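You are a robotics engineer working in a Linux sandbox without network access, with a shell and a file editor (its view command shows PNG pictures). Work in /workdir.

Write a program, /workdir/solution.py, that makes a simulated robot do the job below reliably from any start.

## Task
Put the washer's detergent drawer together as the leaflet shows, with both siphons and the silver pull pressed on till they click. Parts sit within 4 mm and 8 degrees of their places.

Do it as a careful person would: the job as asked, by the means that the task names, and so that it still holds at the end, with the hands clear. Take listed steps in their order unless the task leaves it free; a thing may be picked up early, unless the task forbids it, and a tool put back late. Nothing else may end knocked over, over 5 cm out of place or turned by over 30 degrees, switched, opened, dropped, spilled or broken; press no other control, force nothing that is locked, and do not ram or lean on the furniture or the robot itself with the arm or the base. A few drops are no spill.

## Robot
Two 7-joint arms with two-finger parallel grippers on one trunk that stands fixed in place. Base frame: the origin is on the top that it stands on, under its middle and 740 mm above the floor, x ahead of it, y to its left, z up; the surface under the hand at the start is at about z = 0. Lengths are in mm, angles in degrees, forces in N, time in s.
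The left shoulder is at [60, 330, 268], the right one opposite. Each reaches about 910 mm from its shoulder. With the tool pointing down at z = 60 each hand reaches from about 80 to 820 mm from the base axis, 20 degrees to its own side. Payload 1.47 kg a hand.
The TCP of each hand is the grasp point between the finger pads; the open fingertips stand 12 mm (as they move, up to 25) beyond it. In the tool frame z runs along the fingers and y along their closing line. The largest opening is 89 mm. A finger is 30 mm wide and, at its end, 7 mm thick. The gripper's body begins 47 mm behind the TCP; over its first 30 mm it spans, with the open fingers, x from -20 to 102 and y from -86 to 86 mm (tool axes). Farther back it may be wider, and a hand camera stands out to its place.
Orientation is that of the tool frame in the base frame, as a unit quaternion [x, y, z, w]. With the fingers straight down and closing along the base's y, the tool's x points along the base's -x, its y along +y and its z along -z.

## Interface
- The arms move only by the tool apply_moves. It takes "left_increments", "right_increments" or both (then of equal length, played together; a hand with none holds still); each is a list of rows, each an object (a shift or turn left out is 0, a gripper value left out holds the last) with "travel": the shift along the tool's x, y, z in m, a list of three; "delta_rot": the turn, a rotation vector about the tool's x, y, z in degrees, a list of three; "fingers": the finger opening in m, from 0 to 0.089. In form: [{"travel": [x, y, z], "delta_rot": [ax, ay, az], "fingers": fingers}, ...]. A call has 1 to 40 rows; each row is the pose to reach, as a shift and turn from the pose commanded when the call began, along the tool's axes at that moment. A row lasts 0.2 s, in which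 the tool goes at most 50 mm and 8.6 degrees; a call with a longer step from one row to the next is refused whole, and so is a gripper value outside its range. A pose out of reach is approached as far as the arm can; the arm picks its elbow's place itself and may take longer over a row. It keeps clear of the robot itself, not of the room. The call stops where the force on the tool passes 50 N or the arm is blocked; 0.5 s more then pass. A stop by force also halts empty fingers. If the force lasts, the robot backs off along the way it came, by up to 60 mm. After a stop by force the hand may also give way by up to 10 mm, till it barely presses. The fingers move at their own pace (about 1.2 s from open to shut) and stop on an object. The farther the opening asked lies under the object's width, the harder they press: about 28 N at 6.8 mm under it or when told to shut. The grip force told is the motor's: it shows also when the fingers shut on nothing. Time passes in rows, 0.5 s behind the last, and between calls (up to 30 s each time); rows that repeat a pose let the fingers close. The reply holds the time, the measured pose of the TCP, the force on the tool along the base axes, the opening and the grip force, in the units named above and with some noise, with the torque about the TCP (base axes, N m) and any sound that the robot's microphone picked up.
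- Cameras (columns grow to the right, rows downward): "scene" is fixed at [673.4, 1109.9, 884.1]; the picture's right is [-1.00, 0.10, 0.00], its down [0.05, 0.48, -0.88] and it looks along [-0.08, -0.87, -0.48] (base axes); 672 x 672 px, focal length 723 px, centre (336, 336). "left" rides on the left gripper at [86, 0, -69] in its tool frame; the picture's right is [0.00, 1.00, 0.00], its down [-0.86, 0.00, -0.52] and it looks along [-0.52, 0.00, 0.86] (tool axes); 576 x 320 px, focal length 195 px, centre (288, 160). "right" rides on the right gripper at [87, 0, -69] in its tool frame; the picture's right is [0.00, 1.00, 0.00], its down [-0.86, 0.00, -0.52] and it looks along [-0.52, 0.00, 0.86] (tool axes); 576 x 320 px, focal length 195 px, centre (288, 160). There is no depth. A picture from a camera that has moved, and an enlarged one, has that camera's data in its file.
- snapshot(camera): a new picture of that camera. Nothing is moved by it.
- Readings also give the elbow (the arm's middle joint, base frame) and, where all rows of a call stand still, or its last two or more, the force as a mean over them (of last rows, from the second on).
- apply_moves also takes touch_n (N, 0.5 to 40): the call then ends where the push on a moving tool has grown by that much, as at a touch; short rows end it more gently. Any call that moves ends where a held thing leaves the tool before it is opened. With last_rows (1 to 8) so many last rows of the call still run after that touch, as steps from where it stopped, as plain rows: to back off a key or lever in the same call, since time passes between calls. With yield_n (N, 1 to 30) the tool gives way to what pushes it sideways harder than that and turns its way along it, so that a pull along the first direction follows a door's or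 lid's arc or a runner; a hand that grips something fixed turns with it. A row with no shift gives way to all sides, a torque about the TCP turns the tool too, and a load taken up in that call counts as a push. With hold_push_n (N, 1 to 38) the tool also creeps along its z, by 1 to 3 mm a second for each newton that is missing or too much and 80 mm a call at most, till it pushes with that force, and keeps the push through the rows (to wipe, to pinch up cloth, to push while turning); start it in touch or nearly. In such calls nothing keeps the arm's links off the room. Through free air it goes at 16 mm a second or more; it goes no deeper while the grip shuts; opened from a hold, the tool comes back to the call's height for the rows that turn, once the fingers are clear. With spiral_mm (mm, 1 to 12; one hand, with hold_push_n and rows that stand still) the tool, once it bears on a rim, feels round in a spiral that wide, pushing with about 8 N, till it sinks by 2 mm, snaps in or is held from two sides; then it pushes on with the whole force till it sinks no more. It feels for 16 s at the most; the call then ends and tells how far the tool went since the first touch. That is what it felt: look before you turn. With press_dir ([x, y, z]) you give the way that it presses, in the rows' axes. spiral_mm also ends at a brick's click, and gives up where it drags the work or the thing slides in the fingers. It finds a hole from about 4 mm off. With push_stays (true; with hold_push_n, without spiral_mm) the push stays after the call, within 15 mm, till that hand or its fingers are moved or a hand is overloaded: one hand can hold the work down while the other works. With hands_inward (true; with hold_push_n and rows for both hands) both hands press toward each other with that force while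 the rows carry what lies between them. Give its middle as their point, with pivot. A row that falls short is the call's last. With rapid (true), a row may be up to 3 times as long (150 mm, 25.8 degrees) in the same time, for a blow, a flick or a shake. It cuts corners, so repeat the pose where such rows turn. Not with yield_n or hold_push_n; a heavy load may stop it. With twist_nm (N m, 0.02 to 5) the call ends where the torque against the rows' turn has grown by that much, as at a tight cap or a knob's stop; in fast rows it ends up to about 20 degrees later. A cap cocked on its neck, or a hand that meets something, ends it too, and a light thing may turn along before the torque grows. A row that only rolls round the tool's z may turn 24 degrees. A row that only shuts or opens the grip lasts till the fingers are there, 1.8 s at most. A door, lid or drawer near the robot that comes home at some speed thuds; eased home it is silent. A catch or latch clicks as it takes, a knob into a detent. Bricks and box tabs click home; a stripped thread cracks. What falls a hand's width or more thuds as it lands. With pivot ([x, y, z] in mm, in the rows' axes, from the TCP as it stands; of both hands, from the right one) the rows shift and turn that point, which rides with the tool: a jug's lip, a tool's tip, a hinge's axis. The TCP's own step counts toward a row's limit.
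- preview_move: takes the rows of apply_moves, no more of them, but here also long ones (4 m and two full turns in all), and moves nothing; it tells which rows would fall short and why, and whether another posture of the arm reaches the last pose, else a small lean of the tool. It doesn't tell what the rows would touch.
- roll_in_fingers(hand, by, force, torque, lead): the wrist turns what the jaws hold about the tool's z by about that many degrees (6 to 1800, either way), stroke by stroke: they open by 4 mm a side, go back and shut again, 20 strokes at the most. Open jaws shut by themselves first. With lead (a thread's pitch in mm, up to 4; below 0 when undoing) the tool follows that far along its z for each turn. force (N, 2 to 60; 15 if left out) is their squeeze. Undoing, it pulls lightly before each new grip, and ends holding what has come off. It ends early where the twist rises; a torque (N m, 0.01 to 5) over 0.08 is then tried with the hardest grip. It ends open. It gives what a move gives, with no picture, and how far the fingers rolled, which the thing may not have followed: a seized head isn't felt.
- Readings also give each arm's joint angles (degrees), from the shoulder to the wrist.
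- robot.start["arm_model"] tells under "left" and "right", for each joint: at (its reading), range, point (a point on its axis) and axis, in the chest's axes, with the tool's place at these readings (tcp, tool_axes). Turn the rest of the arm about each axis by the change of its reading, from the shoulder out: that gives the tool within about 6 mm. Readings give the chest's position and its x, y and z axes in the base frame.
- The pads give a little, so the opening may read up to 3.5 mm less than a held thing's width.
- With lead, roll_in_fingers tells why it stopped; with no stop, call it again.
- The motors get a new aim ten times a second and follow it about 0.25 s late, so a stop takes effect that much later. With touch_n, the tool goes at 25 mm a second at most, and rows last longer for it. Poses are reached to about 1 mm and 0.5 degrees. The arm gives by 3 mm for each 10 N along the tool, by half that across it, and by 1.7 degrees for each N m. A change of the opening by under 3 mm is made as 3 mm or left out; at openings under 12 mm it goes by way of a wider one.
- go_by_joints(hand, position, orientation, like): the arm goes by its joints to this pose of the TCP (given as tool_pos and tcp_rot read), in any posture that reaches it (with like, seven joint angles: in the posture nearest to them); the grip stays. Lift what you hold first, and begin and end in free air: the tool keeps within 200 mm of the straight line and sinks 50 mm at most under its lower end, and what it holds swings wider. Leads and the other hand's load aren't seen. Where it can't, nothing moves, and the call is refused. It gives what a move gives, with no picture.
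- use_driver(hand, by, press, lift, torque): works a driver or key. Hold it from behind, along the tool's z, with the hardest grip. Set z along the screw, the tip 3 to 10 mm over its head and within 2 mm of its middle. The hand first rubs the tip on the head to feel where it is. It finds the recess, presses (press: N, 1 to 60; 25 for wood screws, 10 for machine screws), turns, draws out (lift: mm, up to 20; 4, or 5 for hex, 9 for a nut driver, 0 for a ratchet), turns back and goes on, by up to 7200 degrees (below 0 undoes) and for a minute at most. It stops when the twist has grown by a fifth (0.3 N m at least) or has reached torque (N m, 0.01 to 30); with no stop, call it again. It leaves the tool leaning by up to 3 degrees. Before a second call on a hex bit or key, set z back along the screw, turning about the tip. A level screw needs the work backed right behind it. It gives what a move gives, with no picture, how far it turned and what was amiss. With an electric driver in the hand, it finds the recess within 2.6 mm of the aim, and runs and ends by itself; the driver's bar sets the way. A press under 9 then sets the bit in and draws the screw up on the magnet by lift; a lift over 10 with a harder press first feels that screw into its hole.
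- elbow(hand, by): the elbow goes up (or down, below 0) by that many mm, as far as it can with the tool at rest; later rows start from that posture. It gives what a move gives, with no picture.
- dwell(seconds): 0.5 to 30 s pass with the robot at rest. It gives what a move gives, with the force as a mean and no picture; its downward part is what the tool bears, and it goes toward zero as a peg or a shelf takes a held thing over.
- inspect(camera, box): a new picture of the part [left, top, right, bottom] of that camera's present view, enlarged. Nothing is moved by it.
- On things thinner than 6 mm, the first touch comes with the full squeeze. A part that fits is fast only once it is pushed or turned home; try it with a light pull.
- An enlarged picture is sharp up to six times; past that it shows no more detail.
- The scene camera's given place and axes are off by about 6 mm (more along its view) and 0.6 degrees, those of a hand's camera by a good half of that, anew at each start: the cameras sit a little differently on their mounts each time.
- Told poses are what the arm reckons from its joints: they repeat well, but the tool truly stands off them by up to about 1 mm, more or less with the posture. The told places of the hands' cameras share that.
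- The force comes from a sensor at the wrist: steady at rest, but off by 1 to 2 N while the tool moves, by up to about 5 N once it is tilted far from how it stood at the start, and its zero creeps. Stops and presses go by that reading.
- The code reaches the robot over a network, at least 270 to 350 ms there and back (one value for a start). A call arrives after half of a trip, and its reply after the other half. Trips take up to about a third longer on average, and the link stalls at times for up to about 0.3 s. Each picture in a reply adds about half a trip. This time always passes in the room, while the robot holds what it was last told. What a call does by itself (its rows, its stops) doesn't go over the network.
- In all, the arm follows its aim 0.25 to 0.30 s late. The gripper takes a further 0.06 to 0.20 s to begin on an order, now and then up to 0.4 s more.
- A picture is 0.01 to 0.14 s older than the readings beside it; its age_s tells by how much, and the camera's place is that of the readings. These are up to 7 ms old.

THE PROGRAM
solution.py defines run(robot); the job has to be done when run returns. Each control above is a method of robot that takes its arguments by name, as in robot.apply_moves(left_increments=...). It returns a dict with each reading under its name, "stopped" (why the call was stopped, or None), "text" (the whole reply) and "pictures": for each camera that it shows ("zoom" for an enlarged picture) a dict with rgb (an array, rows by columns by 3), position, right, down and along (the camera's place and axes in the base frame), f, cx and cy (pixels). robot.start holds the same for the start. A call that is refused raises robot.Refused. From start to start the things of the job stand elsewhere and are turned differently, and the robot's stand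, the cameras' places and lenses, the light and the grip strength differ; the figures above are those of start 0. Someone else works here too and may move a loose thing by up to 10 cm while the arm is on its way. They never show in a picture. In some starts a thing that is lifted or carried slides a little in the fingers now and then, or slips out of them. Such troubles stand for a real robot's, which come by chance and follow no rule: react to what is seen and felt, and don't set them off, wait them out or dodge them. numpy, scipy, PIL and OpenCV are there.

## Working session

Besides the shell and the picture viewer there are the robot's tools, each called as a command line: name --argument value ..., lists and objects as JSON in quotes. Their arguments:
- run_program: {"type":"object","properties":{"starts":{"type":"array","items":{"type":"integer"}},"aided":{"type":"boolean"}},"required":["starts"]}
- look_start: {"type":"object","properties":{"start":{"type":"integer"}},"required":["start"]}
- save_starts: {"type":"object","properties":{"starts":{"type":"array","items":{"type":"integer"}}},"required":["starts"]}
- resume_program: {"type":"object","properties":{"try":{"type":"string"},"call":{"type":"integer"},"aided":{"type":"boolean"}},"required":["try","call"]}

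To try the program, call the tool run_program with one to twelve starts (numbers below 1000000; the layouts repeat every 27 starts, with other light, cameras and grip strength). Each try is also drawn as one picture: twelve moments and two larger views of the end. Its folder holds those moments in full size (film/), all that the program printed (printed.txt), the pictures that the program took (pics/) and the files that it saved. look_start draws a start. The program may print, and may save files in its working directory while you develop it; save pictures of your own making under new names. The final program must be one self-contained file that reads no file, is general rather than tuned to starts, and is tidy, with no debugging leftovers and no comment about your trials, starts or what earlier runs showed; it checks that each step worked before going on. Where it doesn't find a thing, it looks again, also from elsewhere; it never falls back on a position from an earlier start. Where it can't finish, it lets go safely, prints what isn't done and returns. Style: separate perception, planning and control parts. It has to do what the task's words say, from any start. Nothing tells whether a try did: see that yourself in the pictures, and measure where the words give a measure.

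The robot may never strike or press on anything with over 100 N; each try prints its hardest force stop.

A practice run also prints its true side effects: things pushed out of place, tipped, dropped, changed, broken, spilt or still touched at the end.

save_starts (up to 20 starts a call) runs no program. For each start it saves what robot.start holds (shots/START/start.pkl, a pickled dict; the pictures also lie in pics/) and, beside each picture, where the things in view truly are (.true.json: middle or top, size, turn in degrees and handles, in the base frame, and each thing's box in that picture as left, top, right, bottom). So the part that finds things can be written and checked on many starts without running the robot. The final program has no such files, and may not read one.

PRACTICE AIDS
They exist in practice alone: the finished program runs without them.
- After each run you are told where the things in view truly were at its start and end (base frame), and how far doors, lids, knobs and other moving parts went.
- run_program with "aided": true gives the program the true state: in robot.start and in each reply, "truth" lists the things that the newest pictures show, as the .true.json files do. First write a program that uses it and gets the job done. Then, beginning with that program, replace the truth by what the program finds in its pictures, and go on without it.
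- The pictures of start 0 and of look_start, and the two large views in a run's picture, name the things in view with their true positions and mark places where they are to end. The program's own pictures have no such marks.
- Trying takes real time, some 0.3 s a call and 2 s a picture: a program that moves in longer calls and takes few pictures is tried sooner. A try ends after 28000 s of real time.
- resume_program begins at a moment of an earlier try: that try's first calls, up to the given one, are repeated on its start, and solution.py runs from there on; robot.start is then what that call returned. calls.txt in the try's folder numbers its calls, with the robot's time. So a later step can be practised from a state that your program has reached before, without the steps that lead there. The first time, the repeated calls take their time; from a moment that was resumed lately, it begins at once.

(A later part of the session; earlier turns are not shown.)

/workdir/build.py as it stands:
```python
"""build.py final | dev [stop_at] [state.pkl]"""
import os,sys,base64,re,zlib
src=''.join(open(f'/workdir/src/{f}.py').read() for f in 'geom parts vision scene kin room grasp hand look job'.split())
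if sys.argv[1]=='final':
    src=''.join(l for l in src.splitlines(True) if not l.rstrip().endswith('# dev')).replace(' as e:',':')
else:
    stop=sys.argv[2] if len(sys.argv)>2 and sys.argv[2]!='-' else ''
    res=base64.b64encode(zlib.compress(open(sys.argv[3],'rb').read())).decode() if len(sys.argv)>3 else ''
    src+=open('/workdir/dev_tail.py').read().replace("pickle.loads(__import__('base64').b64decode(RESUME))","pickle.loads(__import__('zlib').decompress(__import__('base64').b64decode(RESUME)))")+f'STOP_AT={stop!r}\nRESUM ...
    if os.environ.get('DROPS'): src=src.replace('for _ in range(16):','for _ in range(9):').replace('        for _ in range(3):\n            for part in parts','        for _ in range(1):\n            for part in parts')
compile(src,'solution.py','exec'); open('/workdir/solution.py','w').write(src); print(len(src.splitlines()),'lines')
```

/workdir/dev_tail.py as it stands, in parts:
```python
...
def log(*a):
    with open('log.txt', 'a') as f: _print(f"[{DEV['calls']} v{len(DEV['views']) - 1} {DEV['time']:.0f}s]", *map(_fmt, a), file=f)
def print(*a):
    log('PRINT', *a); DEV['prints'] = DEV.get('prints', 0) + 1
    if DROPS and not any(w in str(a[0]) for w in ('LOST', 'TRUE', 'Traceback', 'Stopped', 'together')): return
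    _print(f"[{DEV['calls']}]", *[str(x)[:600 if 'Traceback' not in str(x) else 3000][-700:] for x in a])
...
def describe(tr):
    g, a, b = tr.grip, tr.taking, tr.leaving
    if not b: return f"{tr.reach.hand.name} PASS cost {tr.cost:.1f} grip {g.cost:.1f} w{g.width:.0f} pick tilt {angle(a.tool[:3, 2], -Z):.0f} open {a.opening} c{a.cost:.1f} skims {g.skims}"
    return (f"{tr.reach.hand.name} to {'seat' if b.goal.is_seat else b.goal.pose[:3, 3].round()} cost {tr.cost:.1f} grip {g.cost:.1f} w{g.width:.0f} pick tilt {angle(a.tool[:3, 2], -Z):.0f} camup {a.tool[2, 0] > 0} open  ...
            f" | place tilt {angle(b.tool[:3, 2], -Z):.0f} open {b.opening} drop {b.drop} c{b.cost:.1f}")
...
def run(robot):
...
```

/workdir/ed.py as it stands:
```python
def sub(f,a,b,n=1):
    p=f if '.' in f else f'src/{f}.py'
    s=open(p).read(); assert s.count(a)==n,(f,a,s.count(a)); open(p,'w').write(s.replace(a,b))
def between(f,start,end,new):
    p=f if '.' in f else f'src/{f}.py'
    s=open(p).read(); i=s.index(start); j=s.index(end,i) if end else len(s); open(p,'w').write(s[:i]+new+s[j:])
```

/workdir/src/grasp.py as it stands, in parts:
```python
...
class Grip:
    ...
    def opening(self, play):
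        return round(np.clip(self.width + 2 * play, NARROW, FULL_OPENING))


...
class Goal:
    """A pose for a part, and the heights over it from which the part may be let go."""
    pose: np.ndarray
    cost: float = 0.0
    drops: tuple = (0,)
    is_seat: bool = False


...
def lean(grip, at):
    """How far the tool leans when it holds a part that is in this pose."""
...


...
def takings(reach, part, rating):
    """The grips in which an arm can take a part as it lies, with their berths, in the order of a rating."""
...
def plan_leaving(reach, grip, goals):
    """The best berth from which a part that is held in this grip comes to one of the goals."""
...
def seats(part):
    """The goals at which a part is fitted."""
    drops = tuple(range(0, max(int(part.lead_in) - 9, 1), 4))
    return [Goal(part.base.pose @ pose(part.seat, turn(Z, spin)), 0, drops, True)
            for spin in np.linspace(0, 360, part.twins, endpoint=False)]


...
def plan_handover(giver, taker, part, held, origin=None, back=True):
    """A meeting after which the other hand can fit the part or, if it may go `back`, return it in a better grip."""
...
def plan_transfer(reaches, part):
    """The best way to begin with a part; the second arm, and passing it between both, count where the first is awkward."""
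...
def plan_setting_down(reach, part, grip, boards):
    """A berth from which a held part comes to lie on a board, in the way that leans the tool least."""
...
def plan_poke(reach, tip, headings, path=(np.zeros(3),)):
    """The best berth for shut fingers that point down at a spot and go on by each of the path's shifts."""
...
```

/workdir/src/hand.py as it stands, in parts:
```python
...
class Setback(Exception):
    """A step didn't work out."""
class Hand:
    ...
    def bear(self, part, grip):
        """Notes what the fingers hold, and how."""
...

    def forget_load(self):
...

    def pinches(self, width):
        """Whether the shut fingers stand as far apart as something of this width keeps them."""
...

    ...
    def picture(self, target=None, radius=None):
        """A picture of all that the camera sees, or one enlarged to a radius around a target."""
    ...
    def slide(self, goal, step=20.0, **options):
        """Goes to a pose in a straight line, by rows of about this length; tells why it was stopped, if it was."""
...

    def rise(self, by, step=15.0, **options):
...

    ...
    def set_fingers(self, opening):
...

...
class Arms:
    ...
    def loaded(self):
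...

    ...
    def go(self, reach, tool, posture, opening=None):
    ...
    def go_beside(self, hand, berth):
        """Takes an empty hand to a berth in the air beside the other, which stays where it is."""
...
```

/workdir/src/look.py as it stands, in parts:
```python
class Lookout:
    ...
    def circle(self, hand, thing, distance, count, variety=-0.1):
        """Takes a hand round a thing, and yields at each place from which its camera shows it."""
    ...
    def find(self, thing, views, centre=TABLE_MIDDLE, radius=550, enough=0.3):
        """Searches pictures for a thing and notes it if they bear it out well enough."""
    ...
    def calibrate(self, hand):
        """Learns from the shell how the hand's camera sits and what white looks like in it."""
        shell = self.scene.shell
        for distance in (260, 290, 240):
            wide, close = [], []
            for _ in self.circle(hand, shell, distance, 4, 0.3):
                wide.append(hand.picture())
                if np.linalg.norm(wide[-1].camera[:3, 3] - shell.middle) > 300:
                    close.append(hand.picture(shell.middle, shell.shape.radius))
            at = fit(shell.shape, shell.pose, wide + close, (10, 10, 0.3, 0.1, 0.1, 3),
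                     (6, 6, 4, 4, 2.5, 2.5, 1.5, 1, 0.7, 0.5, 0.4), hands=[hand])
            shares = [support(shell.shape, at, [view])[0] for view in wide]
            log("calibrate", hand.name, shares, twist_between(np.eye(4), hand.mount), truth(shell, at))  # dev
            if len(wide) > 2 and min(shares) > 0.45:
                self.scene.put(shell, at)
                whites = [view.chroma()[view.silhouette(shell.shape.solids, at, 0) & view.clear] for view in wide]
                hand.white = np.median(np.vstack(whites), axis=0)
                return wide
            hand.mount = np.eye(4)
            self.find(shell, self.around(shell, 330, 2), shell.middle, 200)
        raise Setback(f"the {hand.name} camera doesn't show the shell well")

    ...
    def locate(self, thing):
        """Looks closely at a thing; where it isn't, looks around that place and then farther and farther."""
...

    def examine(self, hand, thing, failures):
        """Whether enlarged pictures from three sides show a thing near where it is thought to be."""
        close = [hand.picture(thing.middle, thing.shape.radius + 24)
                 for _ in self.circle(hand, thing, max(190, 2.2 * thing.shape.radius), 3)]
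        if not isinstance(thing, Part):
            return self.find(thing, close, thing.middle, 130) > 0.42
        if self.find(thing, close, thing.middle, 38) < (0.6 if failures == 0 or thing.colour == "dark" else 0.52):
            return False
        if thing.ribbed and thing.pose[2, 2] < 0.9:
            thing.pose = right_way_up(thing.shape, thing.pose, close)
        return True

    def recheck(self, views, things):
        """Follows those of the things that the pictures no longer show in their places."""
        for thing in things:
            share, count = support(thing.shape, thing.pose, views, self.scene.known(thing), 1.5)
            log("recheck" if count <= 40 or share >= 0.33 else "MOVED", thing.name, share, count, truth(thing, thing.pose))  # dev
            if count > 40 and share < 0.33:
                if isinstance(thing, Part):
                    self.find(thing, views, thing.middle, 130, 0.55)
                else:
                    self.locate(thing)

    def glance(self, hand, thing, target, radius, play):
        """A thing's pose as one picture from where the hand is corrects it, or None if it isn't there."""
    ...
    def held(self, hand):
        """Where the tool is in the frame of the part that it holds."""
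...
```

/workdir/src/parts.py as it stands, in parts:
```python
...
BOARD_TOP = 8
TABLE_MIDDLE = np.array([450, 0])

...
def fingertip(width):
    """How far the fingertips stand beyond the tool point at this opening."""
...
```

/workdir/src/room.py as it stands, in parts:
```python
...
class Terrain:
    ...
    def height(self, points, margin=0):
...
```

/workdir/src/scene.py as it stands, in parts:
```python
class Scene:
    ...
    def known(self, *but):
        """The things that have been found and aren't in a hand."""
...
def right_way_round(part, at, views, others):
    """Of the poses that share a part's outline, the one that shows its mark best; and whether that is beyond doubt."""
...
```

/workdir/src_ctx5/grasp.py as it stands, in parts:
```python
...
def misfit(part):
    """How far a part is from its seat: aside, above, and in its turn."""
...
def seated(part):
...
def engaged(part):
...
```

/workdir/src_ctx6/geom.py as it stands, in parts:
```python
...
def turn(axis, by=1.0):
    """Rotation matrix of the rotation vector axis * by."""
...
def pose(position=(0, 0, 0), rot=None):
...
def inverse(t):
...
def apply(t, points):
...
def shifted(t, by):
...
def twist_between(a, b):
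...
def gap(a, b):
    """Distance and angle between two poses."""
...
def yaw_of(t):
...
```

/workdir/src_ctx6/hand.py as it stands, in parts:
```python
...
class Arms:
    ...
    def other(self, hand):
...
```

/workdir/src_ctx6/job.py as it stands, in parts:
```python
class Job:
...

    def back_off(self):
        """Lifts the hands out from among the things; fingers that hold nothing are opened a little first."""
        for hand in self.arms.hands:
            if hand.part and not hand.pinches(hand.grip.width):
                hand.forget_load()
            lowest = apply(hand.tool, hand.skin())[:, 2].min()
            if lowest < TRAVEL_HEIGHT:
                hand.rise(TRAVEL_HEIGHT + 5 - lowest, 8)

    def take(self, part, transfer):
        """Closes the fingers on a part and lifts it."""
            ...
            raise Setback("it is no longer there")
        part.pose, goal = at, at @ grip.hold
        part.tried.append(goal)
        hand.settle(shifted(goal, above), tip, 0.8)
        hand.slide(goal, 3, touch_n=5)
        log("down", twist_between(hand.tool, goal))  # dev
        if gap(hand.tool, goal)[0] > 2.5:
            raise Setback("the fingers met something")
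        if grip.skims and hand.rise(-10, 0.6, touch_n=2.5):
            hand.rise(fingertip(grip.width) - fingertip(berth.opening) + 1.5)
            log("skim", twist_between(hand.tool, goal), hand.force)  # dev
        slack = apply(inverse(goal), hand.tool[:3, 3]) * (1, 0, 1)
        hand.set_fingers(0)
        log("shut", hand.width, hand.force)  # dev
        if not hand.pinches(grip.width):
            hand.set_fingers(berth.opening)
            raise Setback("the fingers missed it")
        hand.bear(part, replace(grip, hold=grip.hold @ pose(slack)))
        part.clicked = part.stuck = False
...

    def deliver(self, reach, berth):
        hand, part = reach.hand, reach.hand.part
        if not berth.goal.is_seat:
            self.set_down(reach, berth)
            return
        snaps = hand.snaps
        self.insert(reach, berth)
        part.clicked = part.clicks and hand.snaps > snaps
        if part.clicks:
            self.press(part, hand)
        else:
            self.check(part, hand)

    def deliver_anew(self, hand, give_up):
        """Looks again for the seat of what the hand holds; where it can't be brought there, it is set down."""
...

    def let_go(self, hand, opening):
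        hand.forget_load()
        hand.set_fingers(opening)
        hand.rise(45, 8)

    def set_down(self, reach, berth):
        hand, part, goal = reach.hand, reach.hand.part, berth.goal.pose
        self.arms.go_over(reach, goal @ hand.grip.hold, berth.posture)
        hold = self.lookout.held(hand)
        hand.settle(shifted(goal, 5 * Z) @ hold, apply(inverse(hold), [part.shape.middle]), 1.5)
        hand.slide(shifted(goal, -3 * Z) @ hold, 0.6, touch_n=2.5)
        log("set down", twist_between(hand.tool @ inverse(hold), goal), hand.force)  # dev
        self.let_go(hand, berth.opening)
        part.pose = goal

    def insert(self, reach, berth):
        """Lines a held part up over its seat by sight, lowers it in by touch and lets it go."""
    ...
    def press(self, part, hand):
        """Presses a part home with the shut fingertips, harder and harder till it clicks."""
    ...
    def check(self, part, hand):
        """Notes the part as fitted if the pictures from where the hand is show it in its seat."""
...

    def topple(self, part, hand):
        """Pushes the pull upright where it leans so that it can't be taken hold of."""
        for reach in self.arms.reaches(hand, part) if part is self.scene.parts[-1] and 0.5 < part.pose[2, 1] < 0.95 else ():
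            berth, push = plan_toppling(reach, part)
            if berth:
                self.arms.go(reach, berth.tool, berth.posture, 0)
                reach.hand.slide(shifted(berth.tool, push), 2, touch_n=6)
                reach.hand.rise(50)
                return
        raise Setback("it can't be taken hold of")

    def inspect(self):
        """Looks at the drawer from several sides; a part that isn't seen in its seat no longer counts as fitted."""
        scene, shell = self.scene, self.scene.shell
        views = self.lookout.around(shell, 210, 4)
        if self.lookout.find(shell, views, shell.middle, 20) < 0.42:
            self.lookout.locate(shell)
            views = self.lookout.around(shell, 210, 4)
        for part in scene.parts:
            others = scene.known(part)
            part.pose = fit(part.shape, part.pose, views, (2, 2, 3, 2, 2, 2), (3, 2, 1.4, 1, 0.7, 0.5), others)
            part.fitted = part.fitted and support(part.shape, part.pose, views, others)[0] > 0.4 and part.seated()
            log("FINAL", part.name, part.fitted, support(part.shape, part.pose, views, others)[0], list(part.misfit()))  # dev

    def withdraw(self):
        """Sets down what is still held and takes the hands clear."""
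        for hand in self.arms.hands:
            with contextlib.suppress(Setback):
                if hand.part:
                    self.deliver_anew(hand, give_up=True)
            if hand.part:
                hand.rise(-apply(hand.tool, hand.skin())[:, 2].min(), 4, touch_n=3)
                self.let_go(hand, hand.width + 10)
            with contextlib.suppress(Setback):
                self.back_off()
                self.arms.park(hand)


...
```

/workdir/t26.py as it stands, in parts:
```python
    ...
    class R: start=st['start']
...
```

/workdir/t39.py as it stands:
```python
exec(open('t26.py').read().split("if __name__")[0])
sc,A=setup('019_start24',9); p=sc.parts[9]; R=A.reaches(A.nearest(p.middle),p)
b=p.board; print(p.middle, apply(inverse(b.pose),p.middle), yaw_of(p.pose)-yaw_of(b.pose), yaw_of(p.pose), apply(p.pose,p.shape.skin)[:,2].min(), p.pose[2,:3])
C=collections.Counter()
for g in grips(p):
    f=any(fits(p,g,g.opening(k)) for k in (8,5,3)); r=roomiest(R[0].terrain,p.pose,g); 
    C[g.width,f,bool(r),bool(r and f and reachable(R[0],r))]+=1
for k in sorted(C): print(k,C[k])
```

View /workdir/pics/m.png

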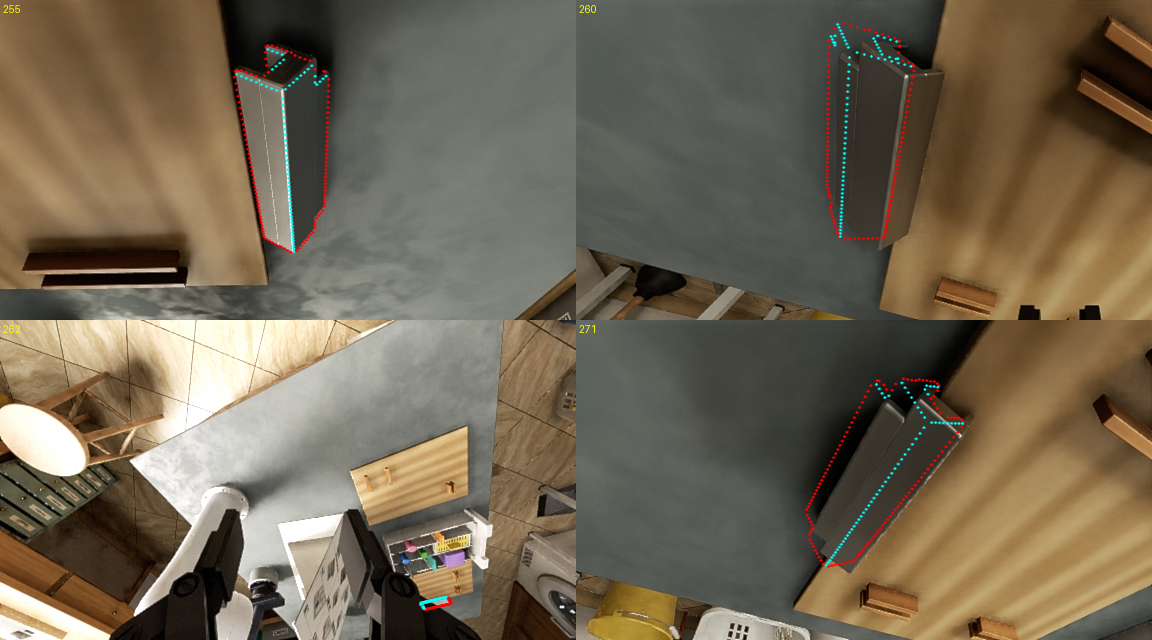

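```bash
cd /workdir && exec 2>&1; export OMP_NUM_THREADS=1 OPENBLAS_NUM_THREADS=1; python - <<'EOF'
exec(open('ed.py').read())
open('src/grasp.py','a').write('''

def plan_dragging(reach, part):
    """A berth on top of a part that is hemmed in, and a level way from there to where the fingers get round it."""
    terrain, points, options = reach.terrain, apply(part.pose, part.shape.skin), []
    top = points[points[:, 2] > points[:, 2].max() - 1.5].mean(axis=0)
    ring = 0.6 * turn(Z, np.arange(0, 360, 20)[:, None]) @ X * part.shape.radius + part.middle

    def snags(by):
        return (terrain.height(points + by) > points[:, 2] + 3).sum()

    for heading, length in itertools.product(yaw_of(part.base.pose) + np.arange(0, 360, 15), (8, 16, 25, 35)):
        path = np.linspace(0, length, length // 3 + 1)[:, None] * turn(Z, heading)[:, 0]
        outward = np.linalg.norm((top + path[-1] - TABLE_MIDDLE)[:2] / (200, 500))
        if max(map(snags, path)) <= snags(path[0]) + 2 and (outward < 1.2 or path[-1] @ (top - TABLE_MIDDLE) < 0):
            crowding = sum(np.minimum(terrain.height(ring + path[-1], margin), 40).mean() for margin in (8, 18, 26))
            options.append((crowding - length / 10, path))
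    found = []
    for _, path in sorted(options, key=lambda option: option[0]):
        fresh = all(np.linalg.norm(path[-1] - way) > 9 for _, _, way in found)
        headings = yaw_of(part.base.pose) + np.arange(0, 360, 45)
        if fresh and len(found) < 6 and (berth := plan_poke(reach, top, headings, path)):
            moved = replace(part, pose=shifted(part.pose, path[-1]))
            grip, taking = next(takings(reach, moved, lambda grip: grip.cost), (None, None))
            found.append((grip.cost + taking.cost if grip else 100, berth, path[-1]))
    return min(found, key=lambda option: option[0], default=(0, None, None))[1:]
''')
sub('parts',"TABLE_MIDDLE = np.array([450, 0])","TABLE_MIDDLE = np.array([450, 0, 0])")
between('look',"    def examine(","    def recheck(",'''    def examine(self, hand, thing, failures):
        """Whether enlarged pictures from several sides show a thing near where it is thought to be."""
        stations = self.circle(hand, thing, max(190, 2.2 * thing.shape.radius), 6)
        close = [hand.picture(thing.middle, thing.shape.radius + 24) for _ in itertools.islice(stations, 3)]
        if not isinstance(thing, Part):
            return self.find(thing, close, thing.middle, 130) > 0.42
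        if self.find(thing, close, thing.middle, 38) < (0.6 if failures == 0 or thing.colour == "dark" else 0.52):
            return False
        while thing.mark and (thing.tried or thing.mark == "hooks" or thing.pose[2, 2] < 0.9):
            thing.pose, sure = right_way_round(thing, thing.pose, close, self.scene.known(thing))
            more = [] if sure else [hand.picture(thing.middle, thing.shape.radius + 8) for _ in itertools.islice(stations, 1)]
            if not more:
                break
            close += more
        return True

''')
sub('look',"if len(wide) > 2 and min(shares) > 0.45:","if len(wide) > 2 and min(shares) > 0.32 and np.mean(shares) > 0.4:")
between('job',"        for _ in range(16):","    def back_off(",'''        for _ in range(20):
            if part.fitted:
                return
            try:
                if hand := self.arms.loaded():
                    self.carry_on(hand)
                else:
                    self.step(part)
            except Setback as setback:
                print(f"The {part.name}: {setback}.")
                self.back_off()
        if not part.fitted:
            raise Setback(f"the {part.name} won't go in")

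    def step(self, part):
        scene, lookout = self.scene, self.lookout
        views = lookout.locate(part)
        lookout.recheck(views, [thing for thing in scene.known(part) if not getattr(thing, "fitted", False)])
        hand = views[0].hand
        if np.linalg.norm(part.middle - apply(part.base.pose, part.seat)) < 120 and part.misfit()[2] < 25:
            lookout.locate(scene.shell)
        if part.seated() and part.clicked == part.clicks:
            part.fitted = True
        elif part.engaged() and not part.stuck:
            self.press(part, hand)
        elif transfer := plan_transfer(self.arms.reaches(hand, part), part):
            log("plan", describe(transfer))  # dev
            self.take(part, transfer)
            if transfer.leaving:
                self.deliver(transfer.reach, transfer.leaving)
            elif not self.hand_over(transfer.reach.hand):
                raise Setback("the other hand can't take it over")
        else:
            self.drag(part, hand)

    def carry_on(self, hand):
        """Brings what a hand holds to its seat, by way of the other hand if need be; failing that, sets it down."""
        part, mishaps = hand.part, hand.grip.mishaps
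        if mishaps:
            self.lookout.locate(self.scene.shell)
            self.lookout.held(hand)
        reach = self.arms.reach(hand)
        if mishaps < 3 and lean(hand.grip, np.eye(4)) < 70 and (berth := plan_leaving(reach, hand.grip, seats(part))):
            self.deliver(reach, berth)
        elif mishaps >= 3 or not self.hand_over(hand):
            self.set_down(hand)

''')
sub('job','''                hand.forget_load()
            lowest =''','''                hand.forget_load()
            if hand.part:
                hand.grip.mishaps += 1
            lowest =''')
sub('job','''        if grip.skims and hand.rise(-10, 0.6, touch_n=2.5):
            hand.rise(fingertip(grip.width) - fingertip(berth.opening) + 1.5)
''','''        if grip.skims:
            hand.run([np.zeros(6)] * 2, grip.opening(3))
            hand.rise(-10, 0.6, touch_n=3.5)
''')
between('job',"    def deliver(self","    def let_go(",'''    def hand_over(self, giver):
        """Passes the held part to the other hand in the air; tells whether there is a way to."""
        part, taker = giver.part, giver.other
        reaches = self.arms.reaches(giver, part)
        meeting = plan_handover(*reaches, part, giver.grip)
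        if not meeting:
            return False
        log("meeting", meeting.giving.tool[:3, 3], meeting.giving.tool[:3, 2], meeting.waiting.tool[:3, 2], meeting.grip.width, lean(meeting.grip, np.eye(4)), meeting.cost)  # dev
        self.arms.go(reaches[0], meeting.giving.tool, meeting.giving.posture)
        giver.bear(part, replace(giver.grip, hold=self.lookout.held(giver)))
        self.arms.go_beside(taker, meeting.waiting)
        try:
            self.receive(taker, part, meeting.grip)
        finally:
            empty, berth = (giver, meeting.giving) if taker.part else (taker, meeting.waiting)
            empty.set_fingers(berth.opening)
            empty.slide(empty.tool @ pose(-meeting.stand_off * Z), 12)
        self.lookout.held(taker)
        return True

    def receive(self, taker, part, grip):
        """Closes the fingers on a part that the other hand holds out."""
        depth = fingertip(taker.width) - apply(inverse(grip.hold), part.shape.skin)[:, 2].min()
        before = grip.hold @ pose(-(depth + 8) * Z)
        stopped = taker.slide(part.pose @ before, 15)
        at = self.lookout.glance(taker, part, part.middle, part.shape.radius + 8, (2.5, 2.5, 2.5, 1.5, 1.5, 1.5))
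        if stopped or at is None:
            raise Setback("the other hand doesn't see it")
        taker.run([twist_between(taker.tool, at @ before)] * 2)
        taker.slide(at @ grip.hold, 3, touch_n=5)
        log("over", twist_between(taker.tool, at @ grip.hold), taker.force)  # dev
        if gap(taker.tool, at @ grip.hold)[0] > 2.5:
            raise Setback("the other hand's fingers met something")
        slack = apply(inverse(at @ grip.hold), taker.tool[:3, 3]) * (1, 0, 1)
        taker.set_fingers(0)
        log("shut", taker.width, taker.force)  # dev
        if not taker.pinches(grip.width):
            raise Setback("the other hand's fingers missed it")
        taker.other.forget_load()
        taker.bear(part, replace(grip, hold=grip.hold @ pose(slack)))

    def deliver(self, reach, berth):
        hand, part, snaps = reach.hand, reach.hand.part, reach.hand.snaps
        self.insert(reach, berth)
        part.clicked = part.clicks and hand.snaps > snaps
        if part.clicks:
            self.press(part, hand)
        elif not part.mark or len(part.tried) == 1:  # one that may have tumbled is examined anew
            self.check(part, hand)

''')
sub('job','''    def set_down(self, reach, berth):
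        hand, part, goal = reach.hand, reach.hand.part, berth.goal.pose
''','''    def set_down(self, hand):
        """Lays the held part on a board."""
        part, reach = hand.part, self.arms.reach(hand)
        berth = plan_setting_down(reach, part, hand.grip, self.scene.boards)
        if not berth:
            raise Setback("there is no place for it")
        goal = berth.goal.pose
''')
between('job',"    def topple(","    def inspect(",'''    def drag(self, part, hand):
        """Presses lightly on a part that can't be taken hold of, and draws it to where there is more room."""
        for reach in self.arms.reaches(hand, part):
            berth, way = plan_dragging(reach, part)
            if berth:
                hand = reach.hand
                self.arms.go(reach, shifted(berth.tool, 8 * Z), berth.posture, 0)
                hand.rise(-12, 1.2, touch_n=3)
                log("DRAG", way, twist_between(hand.tool, berth.tool), hand.force)  # dev
                hand.slide(shifted(hand.tool, way), 2, hold_push_n=5)
                log("dragged", twist_between(hand.tool, berth.tool), hand.force)  # dev
                hand.rise(50, 8)
                part.pose = shifted(part.pose, way)
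                return
        raise Setback("it can't be taken hold of")

''')
sub('job',"                    self.deliver_anew(hand, give_up=True)","                    self.set_down(hand)")
sub('grasp',"    drops: tuple = (0,)\n    is_seat: bool = False\n","    drops: tuple = (0,)\n")
sub('grasp',"0, drops, True)","0, drops)")
sub('dev_tail.py',"to {'seat' if b.goal.is_seat else b.goal.pose[:3, 3].round()} cost","to seat cost")
sub('build.py',"'for _ in range(16):','for _ in range(9):'","'for _ in range(20):','for _ in range(11):'")
EOF
cat >> t39.py <<'EOF'
t0=time.time(); b,w=plan_dragging(R[0],p); print(w,b.tool[:3,3],time.time()-t0)
EOF
python t39.py | tail -1; ls runs/019_start24/*.pkl | tr '\n' ' '; grep CHECKPOINT runs/019_start24/log.txt | tail -2
```

```text
[ -9.65 -33.64   0.  ] [ 539.87 -444.67   54.3 ] 1.1303625106811523
runs/019_start24/log.pkl runs/019_start24/state_114.pkl runs/019_start24/state_190.pkl runs/019_start24/state_259.pkl runs/019_start24/state_332.pkl runs/019_start24/state_378.pkl runs/019_start24/state_432.pkl runs/019_start24/state_507.pkl runs/019_start24/state_54.pkl runs/019_start24/state_598.pkl runs/019_start24/state_729.pkl [598 v208 1060s] CHECKPOINT front panel real 1800s
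[729 v252 1306s] CHECKPOINT silver pull real 2218s
```

```bash
cd /workdir && ls && wc -l src/*.py && cat build.py
```

```text
base.py
build.py
cadfit.py
cal13.pkl
cal8.pkl
cal8b.pkl
cal9.pkl
collect_tail.py
dev.py
dev_tail.py
e1.py
e2.py
e3.py
e4.py
e5.py
e6.py
e7.py
e8.py
ed.py
mkset.py
mont.py
o1.txt
o2.txt
odd.sh
off.py
pics
poses13_0.pkl
poses13_17.pkl
poses13_2.pkl
poses13_20.pkl
runs
seg.sh
sets
shots
show.sh
solution.py
src
src_ctx3
src_ctx4
src_ctx5
src_ctx6
start0
t1.py
t10.py
t11.py
t12.py
t13.py
t14.py
t15.py
t16.py
t17.py
t18.py
t19.py
t2.py
t20.py
t21.py
t22.py
t23.py
t24.py
t24b.py
t25.py
t26.py
t27.py
t28.py
t29.py
t3.py
t30.py
t31.py
t32.py
t33.py
t34.py
t35.py
t36.py
t37.py
t38.py
t39.py
t4.py
t5.py
t6.py
t7.py
t8.py
t9.py
tab.py
tr.py
v1.py
v2.py
   208 src/geom.py
   352 src/grasp.py
   202 src/hand.py
   317 src/job.py
    87 src/kin.py
   192 src/look.py
   259 src/parts.py
   155 src/room.py
    89 src/scene.py
   458 src/vision.py
  2319 total
"""build.py final | dev [stop_at] [state.pkl]"""
import os,sys,base64,re,zlib
src=''.join(open(f'/workdir/src/{f}.py').read() for f in 'geom parts vision scene kin room grasp hand look job'.split())
if sys.argv[1]=='final':
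    src=''.join(l for l in src.splitlines(True) if not l.rstrip().endswith('# dev')).replace(' as e:',':')
else:
    stop=sys.argv[2] if len(sys.argv)>2 and sys.argv[2]!='-' else ''
    res=base64.b64encode(zlib.compress(open(sys.argv[3],'rb').read())).decode() if len(sys.argv)>3 else ''
    src+=open('/workdir/dev_tail.py').read().replace("pickle.loads(__import__('base64').b64decode(RESUME))","pickle.loads(__import__('zlib').decompress(__import__('base64').b64decode(RESUME)))")+f'STOP_AT={stop!r}\nRESUME={res!r}\nDROPS={os.environ.get("DROPS","")!r}\nSEED={os.environ.get("SEED",0)}\n'
    if os.environ.get('DROPS'): src=src.replace('for _ in range(20):','for _ in range(11):').replace('        for _ in range(3):\n            for part in parts','        for _ in range(1):\n            for part in parts')
compile(src,'solution.py','exec'); open('/workdir/solution.py','w').write(src); print(len(src.splitlines()),'lines')
```

```bash
cd /workdir && cat src/job.py
```

```text
class Job:
    """Fits the parts one after the other."""

    def __init__(self, robot):
        self.scene = Scene()
        self.arms = Arms(robot, self.scene)
        self.lookout = Lookout(self.arms, self.scene)

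    def prepare(self):
        self.arms.clear_the_way()
        self.lookout.survey()

    def fit_part(self, part):
        """Looks how things stand with a part and does what that calls for, till it is fitted."""
        for _ in range(20):
            if part.fitted:
                return
            try:
                if hand := self.arms.loaded():
                    self.carry_on(hand)
                else:
                    self.step(part)
            except Setback as setback:
                print(f"The {part.name}: {setback}.")
                self.back_off()
        if not part.fitted:
            raise Setback(f"the {part.name} won't go in")

    def step(self, part):
        scene, lookout = self.scene, self.lookout
        views = lookout.locate(part)
        lookout.recheck(views, [thing for thing in scene.known(part) if not getattr(thing, "fitted", False)])
        hand = views[0].hand
        if np.linalg.norm(part.middle - apply(part.base.pose, part.seat)) < 120 and part.misfit()[2] < 25:
            lookout.locate(scene.shell)
        if part.seated() and part.clicked == part.clicks:
            part.fitted = True
        elif part.engaged() and not part.stuck:
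            self.press(part, hand)
        elif transfer := plan_transfer(self.arms.reaches(hand, part), part):
            log("plan", describe(transfer))  # dev
            self.take(part, transfer)
            if transfer.leaving:
                self.deliver(transfer.reach, transfer.leaving)
            elif not self.hand_over(transfer.reach.hand):
                raise Setback("the other hand can't take it over")
        else:
            self.drag(part, hand)

    def carry_on(self, hand):
        """Brings what a hand holds to its seat, by way of the other hand if need be; failing that, sets it down."""
        part, mishaps = hand.part, hand.grip.mishaps
        if mishaps:
            self.lookout.locate(self.scene.shell)
            self.lookout.held(hand)
        reach = self.arms.reach(hand)
        if mishaps < 3 and lean(hand.grip, np.eye(4)) < 70 and (berth := plan_leaving(reach, hand.grip, seats(part))):
            self.deliver(reach, berth)
        elif mishaps >= 3 or not self.hand_over(hand):
            self.set_down(hand)

    def back_off(self):
        """Lifts the hands out from among the things; fingers that hold nothing are opened a little first."""
        for hand in self.arms.hands:
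            if hand.part and not hand.pinches(hand.grip.width):
                hand.forget_load()
            if hand.part:
                hand.grip.mishaps += 1
            lowest = apply(hand.tool, hand.skin())[:, 2].min()
            if lowest < TRAVEL_HEIGHT:
                hand.rise(TRAVEL_HEIGHT + 5 - lowest, 8)

    def take(self, part, transfer):
        """Closes the fingers on a part and lifts it."""
        reach, grip, berth = transfer.reach, transfer.grip, transfer.taking
        hand, closing, tip = reach.hand, berth.tool[:3, 1], [fingertip(grip.width) * Z]
        rise = apply(part.pose, part.shape.skin)[:, 2].max() + 10 - apply(berth.tool, hand_skin(berth.opening, True))[:, 2].min()
        above = rise * unit(Z - closing[2] * closing)
        self.arms.go(reach, shifted(berth.tool, above), berth.posture, berth.opening)
        at = self.lookout.glance(hand, part, part.middle, part.shape.radius + 8, (1.2, 1.2, 0.7, 0.7, 0.7, 1))
        if at is None:
            raise Setback("it is no longer there")
        part.pose, goal = at, at @ grip.hold
        part.tried.append(goal)
        hand.settle(shifted(goal, above), tip, 0.8)
        hand.slide(goal, 3, touch_n=5)
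        log("down", twist_between(hand.tool, goal))  # dev
        if gap(hand.tool, goal)[0] > 2.5:
            raise Setback("the fingers met something")
        if grip.skims:
            hand.run([np.zeros(6)] * 2, grip.opening(3))
            hand.rise(-10, 0.6, touch_n=3.5)
            log("skim", twist_between(hand.tool, goal), hand.force)  # dev
        slack = apply(inverse(goal), hand.tool[:3, 3]) * (1, 0, 1)
        hand.set_fingers(0)
        log("shut", hand.width, hand.force)  # dev
        if not hand.pinches(grip.width):
            hand.set_fingers(berth.opening)
            raise Setback("the fingers missed it")
        hand.bear(part, replace(grip, hold=grip.hold @ pose(slack)))
        part.clicked = part.stuck = False
        if reason := hand.rise(45, 8):
            raise Setback(f"the lift was {reason}")
        self.lookout.held(hand)

    def hand_over(self, giver):
        """Passes the held part to the other hand in the air; tells whether there is a way to."""
        part, taker = giver.part, giver.other
        reaches = self.arms.reaches(giver, part)
        meeting = plan_handover(*reaches, part, giver.grip)
        if not meeting:
            return False
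        log("meeting", meeting.giving.tool[:3, 3], meeting.giving.tool[:3, 2], meeting.waiting.tool[:3, 2], meeting.grip.width, lean(meeting.grip, np.eye(4)), meeting.cost)  # dev
        self.arms.go(reaches[0], meeting.giving.tool, meeting.giving.posture)
        giver.bear(part, replace(giver.grip, hold=self.lookout.held(giver)))
        self.arms.go_beside(taker, meeting.waiting)
        try:
            self.receive(taker, part, meeting.grip)
        finally:
            empty, berth = (giver, meeting.giving) if taker.part else (taker, meeting.waiting)
            empty.set_fingers(berth.opening)
            empty.slide(empty.tool @ pose(-meeting.stand_off * Z), 12)
        self.lookout.held(taker)
        return True

    def receive(self, taker, part, grip):
        """Closes the fingers on a part that the other hand holds out."""
        depth = fingertip(taker.width) - apply(inverse(grip.hold), part.shape.skin)[:, 2].min()
        before = grip.hold @ pose(-(depth + 8) * Z)
        stopped = taker.slide(part.pose @ before, 15)
        at = self.lookout.glance(taker, part, part.middle, part.shape.radius + 8, (2.5, 2.5, 2.5, 1.5, 1.5, 1.5))
        if stopped or at is None:
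            raise Setback("the other hand doesn't see it")
        taker.run([twist_between(taker.tool, at @ before)] * 2)
        taker.slide(at @ grip.hold, 3, touch_n=5)
        log("over", twist_between(taker.tool, at @ grip.hold), taker.force)  # dev
        if gap(taker.tool, at @ grip.hold)[0] > 2.5:
            raise Setback("the other hand's fingers met something")
        slack = apply(inverse(at @ grip.hold), taker.tool[:3, 3]) * (1, 0, 1)
        taker.set_fingers(0)
        log("shut", taker.width, taker.force)  # dev
        if not taker.pinches(grip.width):
            raise Setback("the other hand's fingers missed it")
        taker.other.forget_load()
        taker.bear(part, replace(grip, hold=grip.hold @ pose(slack)))

    def deliver(self, reach, berth):
        hand, part, snaps = reach.hand, reach.hand.part, reach.hand.snaps
        self.insert(reach, berth)
        part.clicked = part.clicks and hand.snaps > snaps
        if part.clicks:
            self.press(part, hand)
        elif not part.mark or len(part.tried) == 1:  # one that may have tumbled is examined anew
            self.check(part, hand)

    def let_go(self, hand, opening):
        hand.forget_load()
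        hand.set_fingers(opening)
        hand.rise(45, 8)

    def set_down(self, hand):
        """Lays the held part on a board."""
        part, reach = hand.part, self.arms.reach(hand)
        berth = plan_setting_down(reach, part, hand.grip, self.scene.boards)
        if not berth:
            raise Setback("there is no place for it")
        goal = berth.goal.pose
        self.arms.go_over(reach, goal @ hand.grip.hold, berth.posture)
        hold = self.lookout.held(hand)
        hand.settle(shifted(goal, 5 * Z) @ hold, apply(inverse(hold), [part.shape.middle]), 1.5)
        hand.slide(shifted(goal, -3 * Z) @ hold, 0.6, touch_n=2.5)
        log("set down", twist_between(hand.tool @ inverse(hold), goal), hand.force)  # dev
        self.let_go(hand, berth.opening)
        part.pose = goal

    def insert(self, reach, berth):
        """Lines a held part up over its seat by sight, lowers it in by touch and lets it go."""
        hand, part, base = reach.hand, reach.hand.part, reach.hand.part.base
        in_base = pose(part.seat, base.pose[:3, :3].T @ berth.goal.pose[:3, :3])
        foot = [(x, y, 0) for x, y in itertools.product(*zip(part.shape.low[:2], part.shape.high[:2]))]
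        self.arms.go_over(reach, berth.goal.pose @ hand.grip.hold, berth.posture)
        for look in range(4):
            hold = self.lookout.held(hand)
            if not self.lookout.follow(hand, base, apply(base.pose, part.seat) + 30 * Z):
                raise Setback(f"the {base.name} has moved")
            seat = base.pose @ in_base
            aim = base.pose @ shifted(in_base, (part.lead_in + 3) * Z + np.multiply(part.stand_off, look == 0)) @ hold
            miss = np.abs(apply(aim @ inverse(hold), foot) - apply(hand.tool @ inverse(hold), foot))[:, :2].max()
            hand.settle(aim, apply(inverse(hold), foot), 0.3 if look else 0.8)
            if look and miss < 1.5:
                break

        def height():
            return (hand.tool @ inverse(hold))[2, 3] - seat[2, 3]

        stopped = hand.rise(-9, 0.8, touch_n=3)
        log("lead", height(), bool(stopped), hand.force, twist_between(hand.tool @ inverse(hold), seat))  # dev
        if not stopped:
            stopped = hand.rise(berth.drop - 1 - height(), 1.2, touch_n=4)
            log("in", height(), bool(stopped), hand.force, twist_between(hand.tool @ inverse(hold), seat))  # dev
        entered = max(berth.drop + 3.5, part.guided)
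        if height() > entered and part.clicks and hand.pinches(hand.grip.width):
            reply = hand.run([np.zeros(6)] * 2, hold_push_n=8, spiral_mm=3, press_dir=(-Z @ hand.tool[:3, :3]).tolist())
            log("SPIRAL", height(), reply["stopped"], twist_between(hand.tool @ inverse(hold), seat))  # dev
        if height() > entered or not hand.pinches(hand.grip.width):
            raise Setback("it doesn't find its way in")
        self.let_go(hand, berth.opening)
        part.pose = shifted(seat, max(height() - 45 - berth.drop, 0) * Z)

    def press(self, part, hand):
        """Presses a part home with the shut fingertips, harder and harder till it clicks."""
        crown = part.crown or (0, 0, part.shape.high[2])
        seat = part.base.pose @ pose(part.seat, part.base.pose[:3, :3].T @ part.pose[:3, :3])
        way = apply(seat, crown) - apply(part.pose, crown)
        for reach in self.arms.reaches(hand, part):
            if berth := plan_poke(reach, apply(part.pose, crown), yaw_of(seat) + np.arange(0, 360, 45), (0 * Z, way[2] * Z)):
                break
        else:
            raise Setback("the fingers can't get at its top")
        hand, tip = reach.hand, [fingertip(0) * Z]
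        self.arms.go(reach, shifted(berth.tool, 25 * Z), berth.posture, 0)
        at = self.lookout.glance(hand, part, part.middle, part.shape.radius + 10, (1, 1, 3, 1, 1, 1))
        if at is None:
            raise Setback("it isn't in its seat")
        berth.tool[:3, 3] += apply(at, crown) - apply(part.pose, crown)
        hand.settle(shifted(berth.tool, 10 * Z), tip, 0.8)

        def height():
            return apply(hand.tool, tip)[0, 2] - apply(seat, crown)[2]

        snaps, rest = hand.snaps, hand.force
        hand.rise(-height() - 4, 1.2, touch_n=4)
        log("touch", height(), hand.force)  # dev
        limit = 42 if part.clicks and not part.clicked else 15
        for _ in range(12):
            missing = limit - (hand.force - rest)[2]
            if missing < 3 or hand.snaps > snaps or hand.rise(-min(2.5, missing / 5), 1.0):
                break
            log("press", height(), hand.force)  # dev
        part.clicked = part.clicks and (part.clicked or hand.snaps > snaps or (missing < 3 and height() < 2))
        part.stuck = not part.clicks and height() > 3.5
        hand.run([np.r_[0, 0, up, 0, 0, 0] for up in (4, 8, 14, 25, 40, 55)])
        part.pose = seat
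        self.check(part, hand)

    def check(self, part, hand):
        """Notes the part as fitted if the pictures from where the hand is show it in its seat."""
        local = inverse(part.base.pose) @ part.pose
        if self.lookout.follow(hand, part.base, part.middle):
            part.pose = part.base.pose @ local
            at = self.lookout.glance(hand, part, part.middle, part.shape.radius + 10, (0.7, 0.7, 4, 1.5, 1.5, 1))
            if at is not None:
                part.pose = at
                part.fitted = part.seated() and part.clicked == part.clicks
        log("CHECK", part.name, part.fitted, list(part.misfit()))  # dev

    def drag(self, part, hand):
        """Presses lightly on a part that can't be taken hold of, and draws it to where there is more room."""
        for reach in self.arms.reaches(hand, part):
            berth, way = plan_dragging(reach, part)
            if berth:
                hand = reach.hand
                self.arms.go(reach, shifted(berth.tool, 8 * Z), berth.posture, 0)
                hand.rise(-12, 1.2, touch_n=3)
                log("DRAG", way, twist_between(hand.tool, berth.tool), hand.force)  # dev
                hand.slide(shifted(hand.tool, way), 2, hold_push_n=5)
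                log("dragged", twist_between(hand.tool, berth.tool), hand.force)  # dev
                hand.rise(50, 8)
                part.pose = shifted(part.pose, way)
                return
        raise Setback("it can't be taken hold of")

    def inspect(self):
        """Looks at the drawer from several sides; a part that isn't seen in its seat no longer counts as fitted."""
        scene, shell = self.scene, self.scene.shell
        views = self.lookout.around(shell, 210, 4)
        if self.lookout.find(shell, views, shell.middle, 20) < 0.42:
            self.lookout.locate(shell)
            views = self.lookout.around(shell, 210, 4)
        for part in scene.parts:
            others = scene.known(part)
            part.pose = fit(part.shape, part.pose, views, (2, 2, 3, 2, 2, 2), (3, 2, 1.4, 1, 0.7, 0.5), others)
            part.fitted = part.fitted and support(part.shape, part.pose, views, others)[0] > 0.4 and part.seated()
            log("FINAL", part.name, part.fitted, support(part.shape, part.pose, views, others)[0], list(part.misfit()))  # dev

    def withdraw(self):
        """Sets down what is still held and takes the hands clear."""
        for hand in self.arms.hands:
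            with contextlib.suppress(Setback):
                if hand.part:
                    self.set_down(hand)
            if hand.part:
                hand.rise(-apply(hand.tool, hand.skin())[:, 2].min(), 4, touch_n=3)
                self.let_go(hand, hand.width + 10)
            with contextlib.suppress(Setback):
                self.back_off()
                self.arms.park(hand)


def run(robot):
    job = Job(robot)
    parts = job.scene.parts
    try:
        job.prepare()
        for _ in range(3):
            for part in parts:
                job.fit_part(part)
            job.inspect()
            if all(part.fitted for part in parts):
                break
    except (Setback, robot.Refused) as trouble:
        print(f"Stopped: {trouble}.")
    job.withdraw()
    missing = [part.name for part in parts if not part.fitted]
    print(f"Not fitted: {', '.join(missing)}." if missing else "The drawer is put together.")
```

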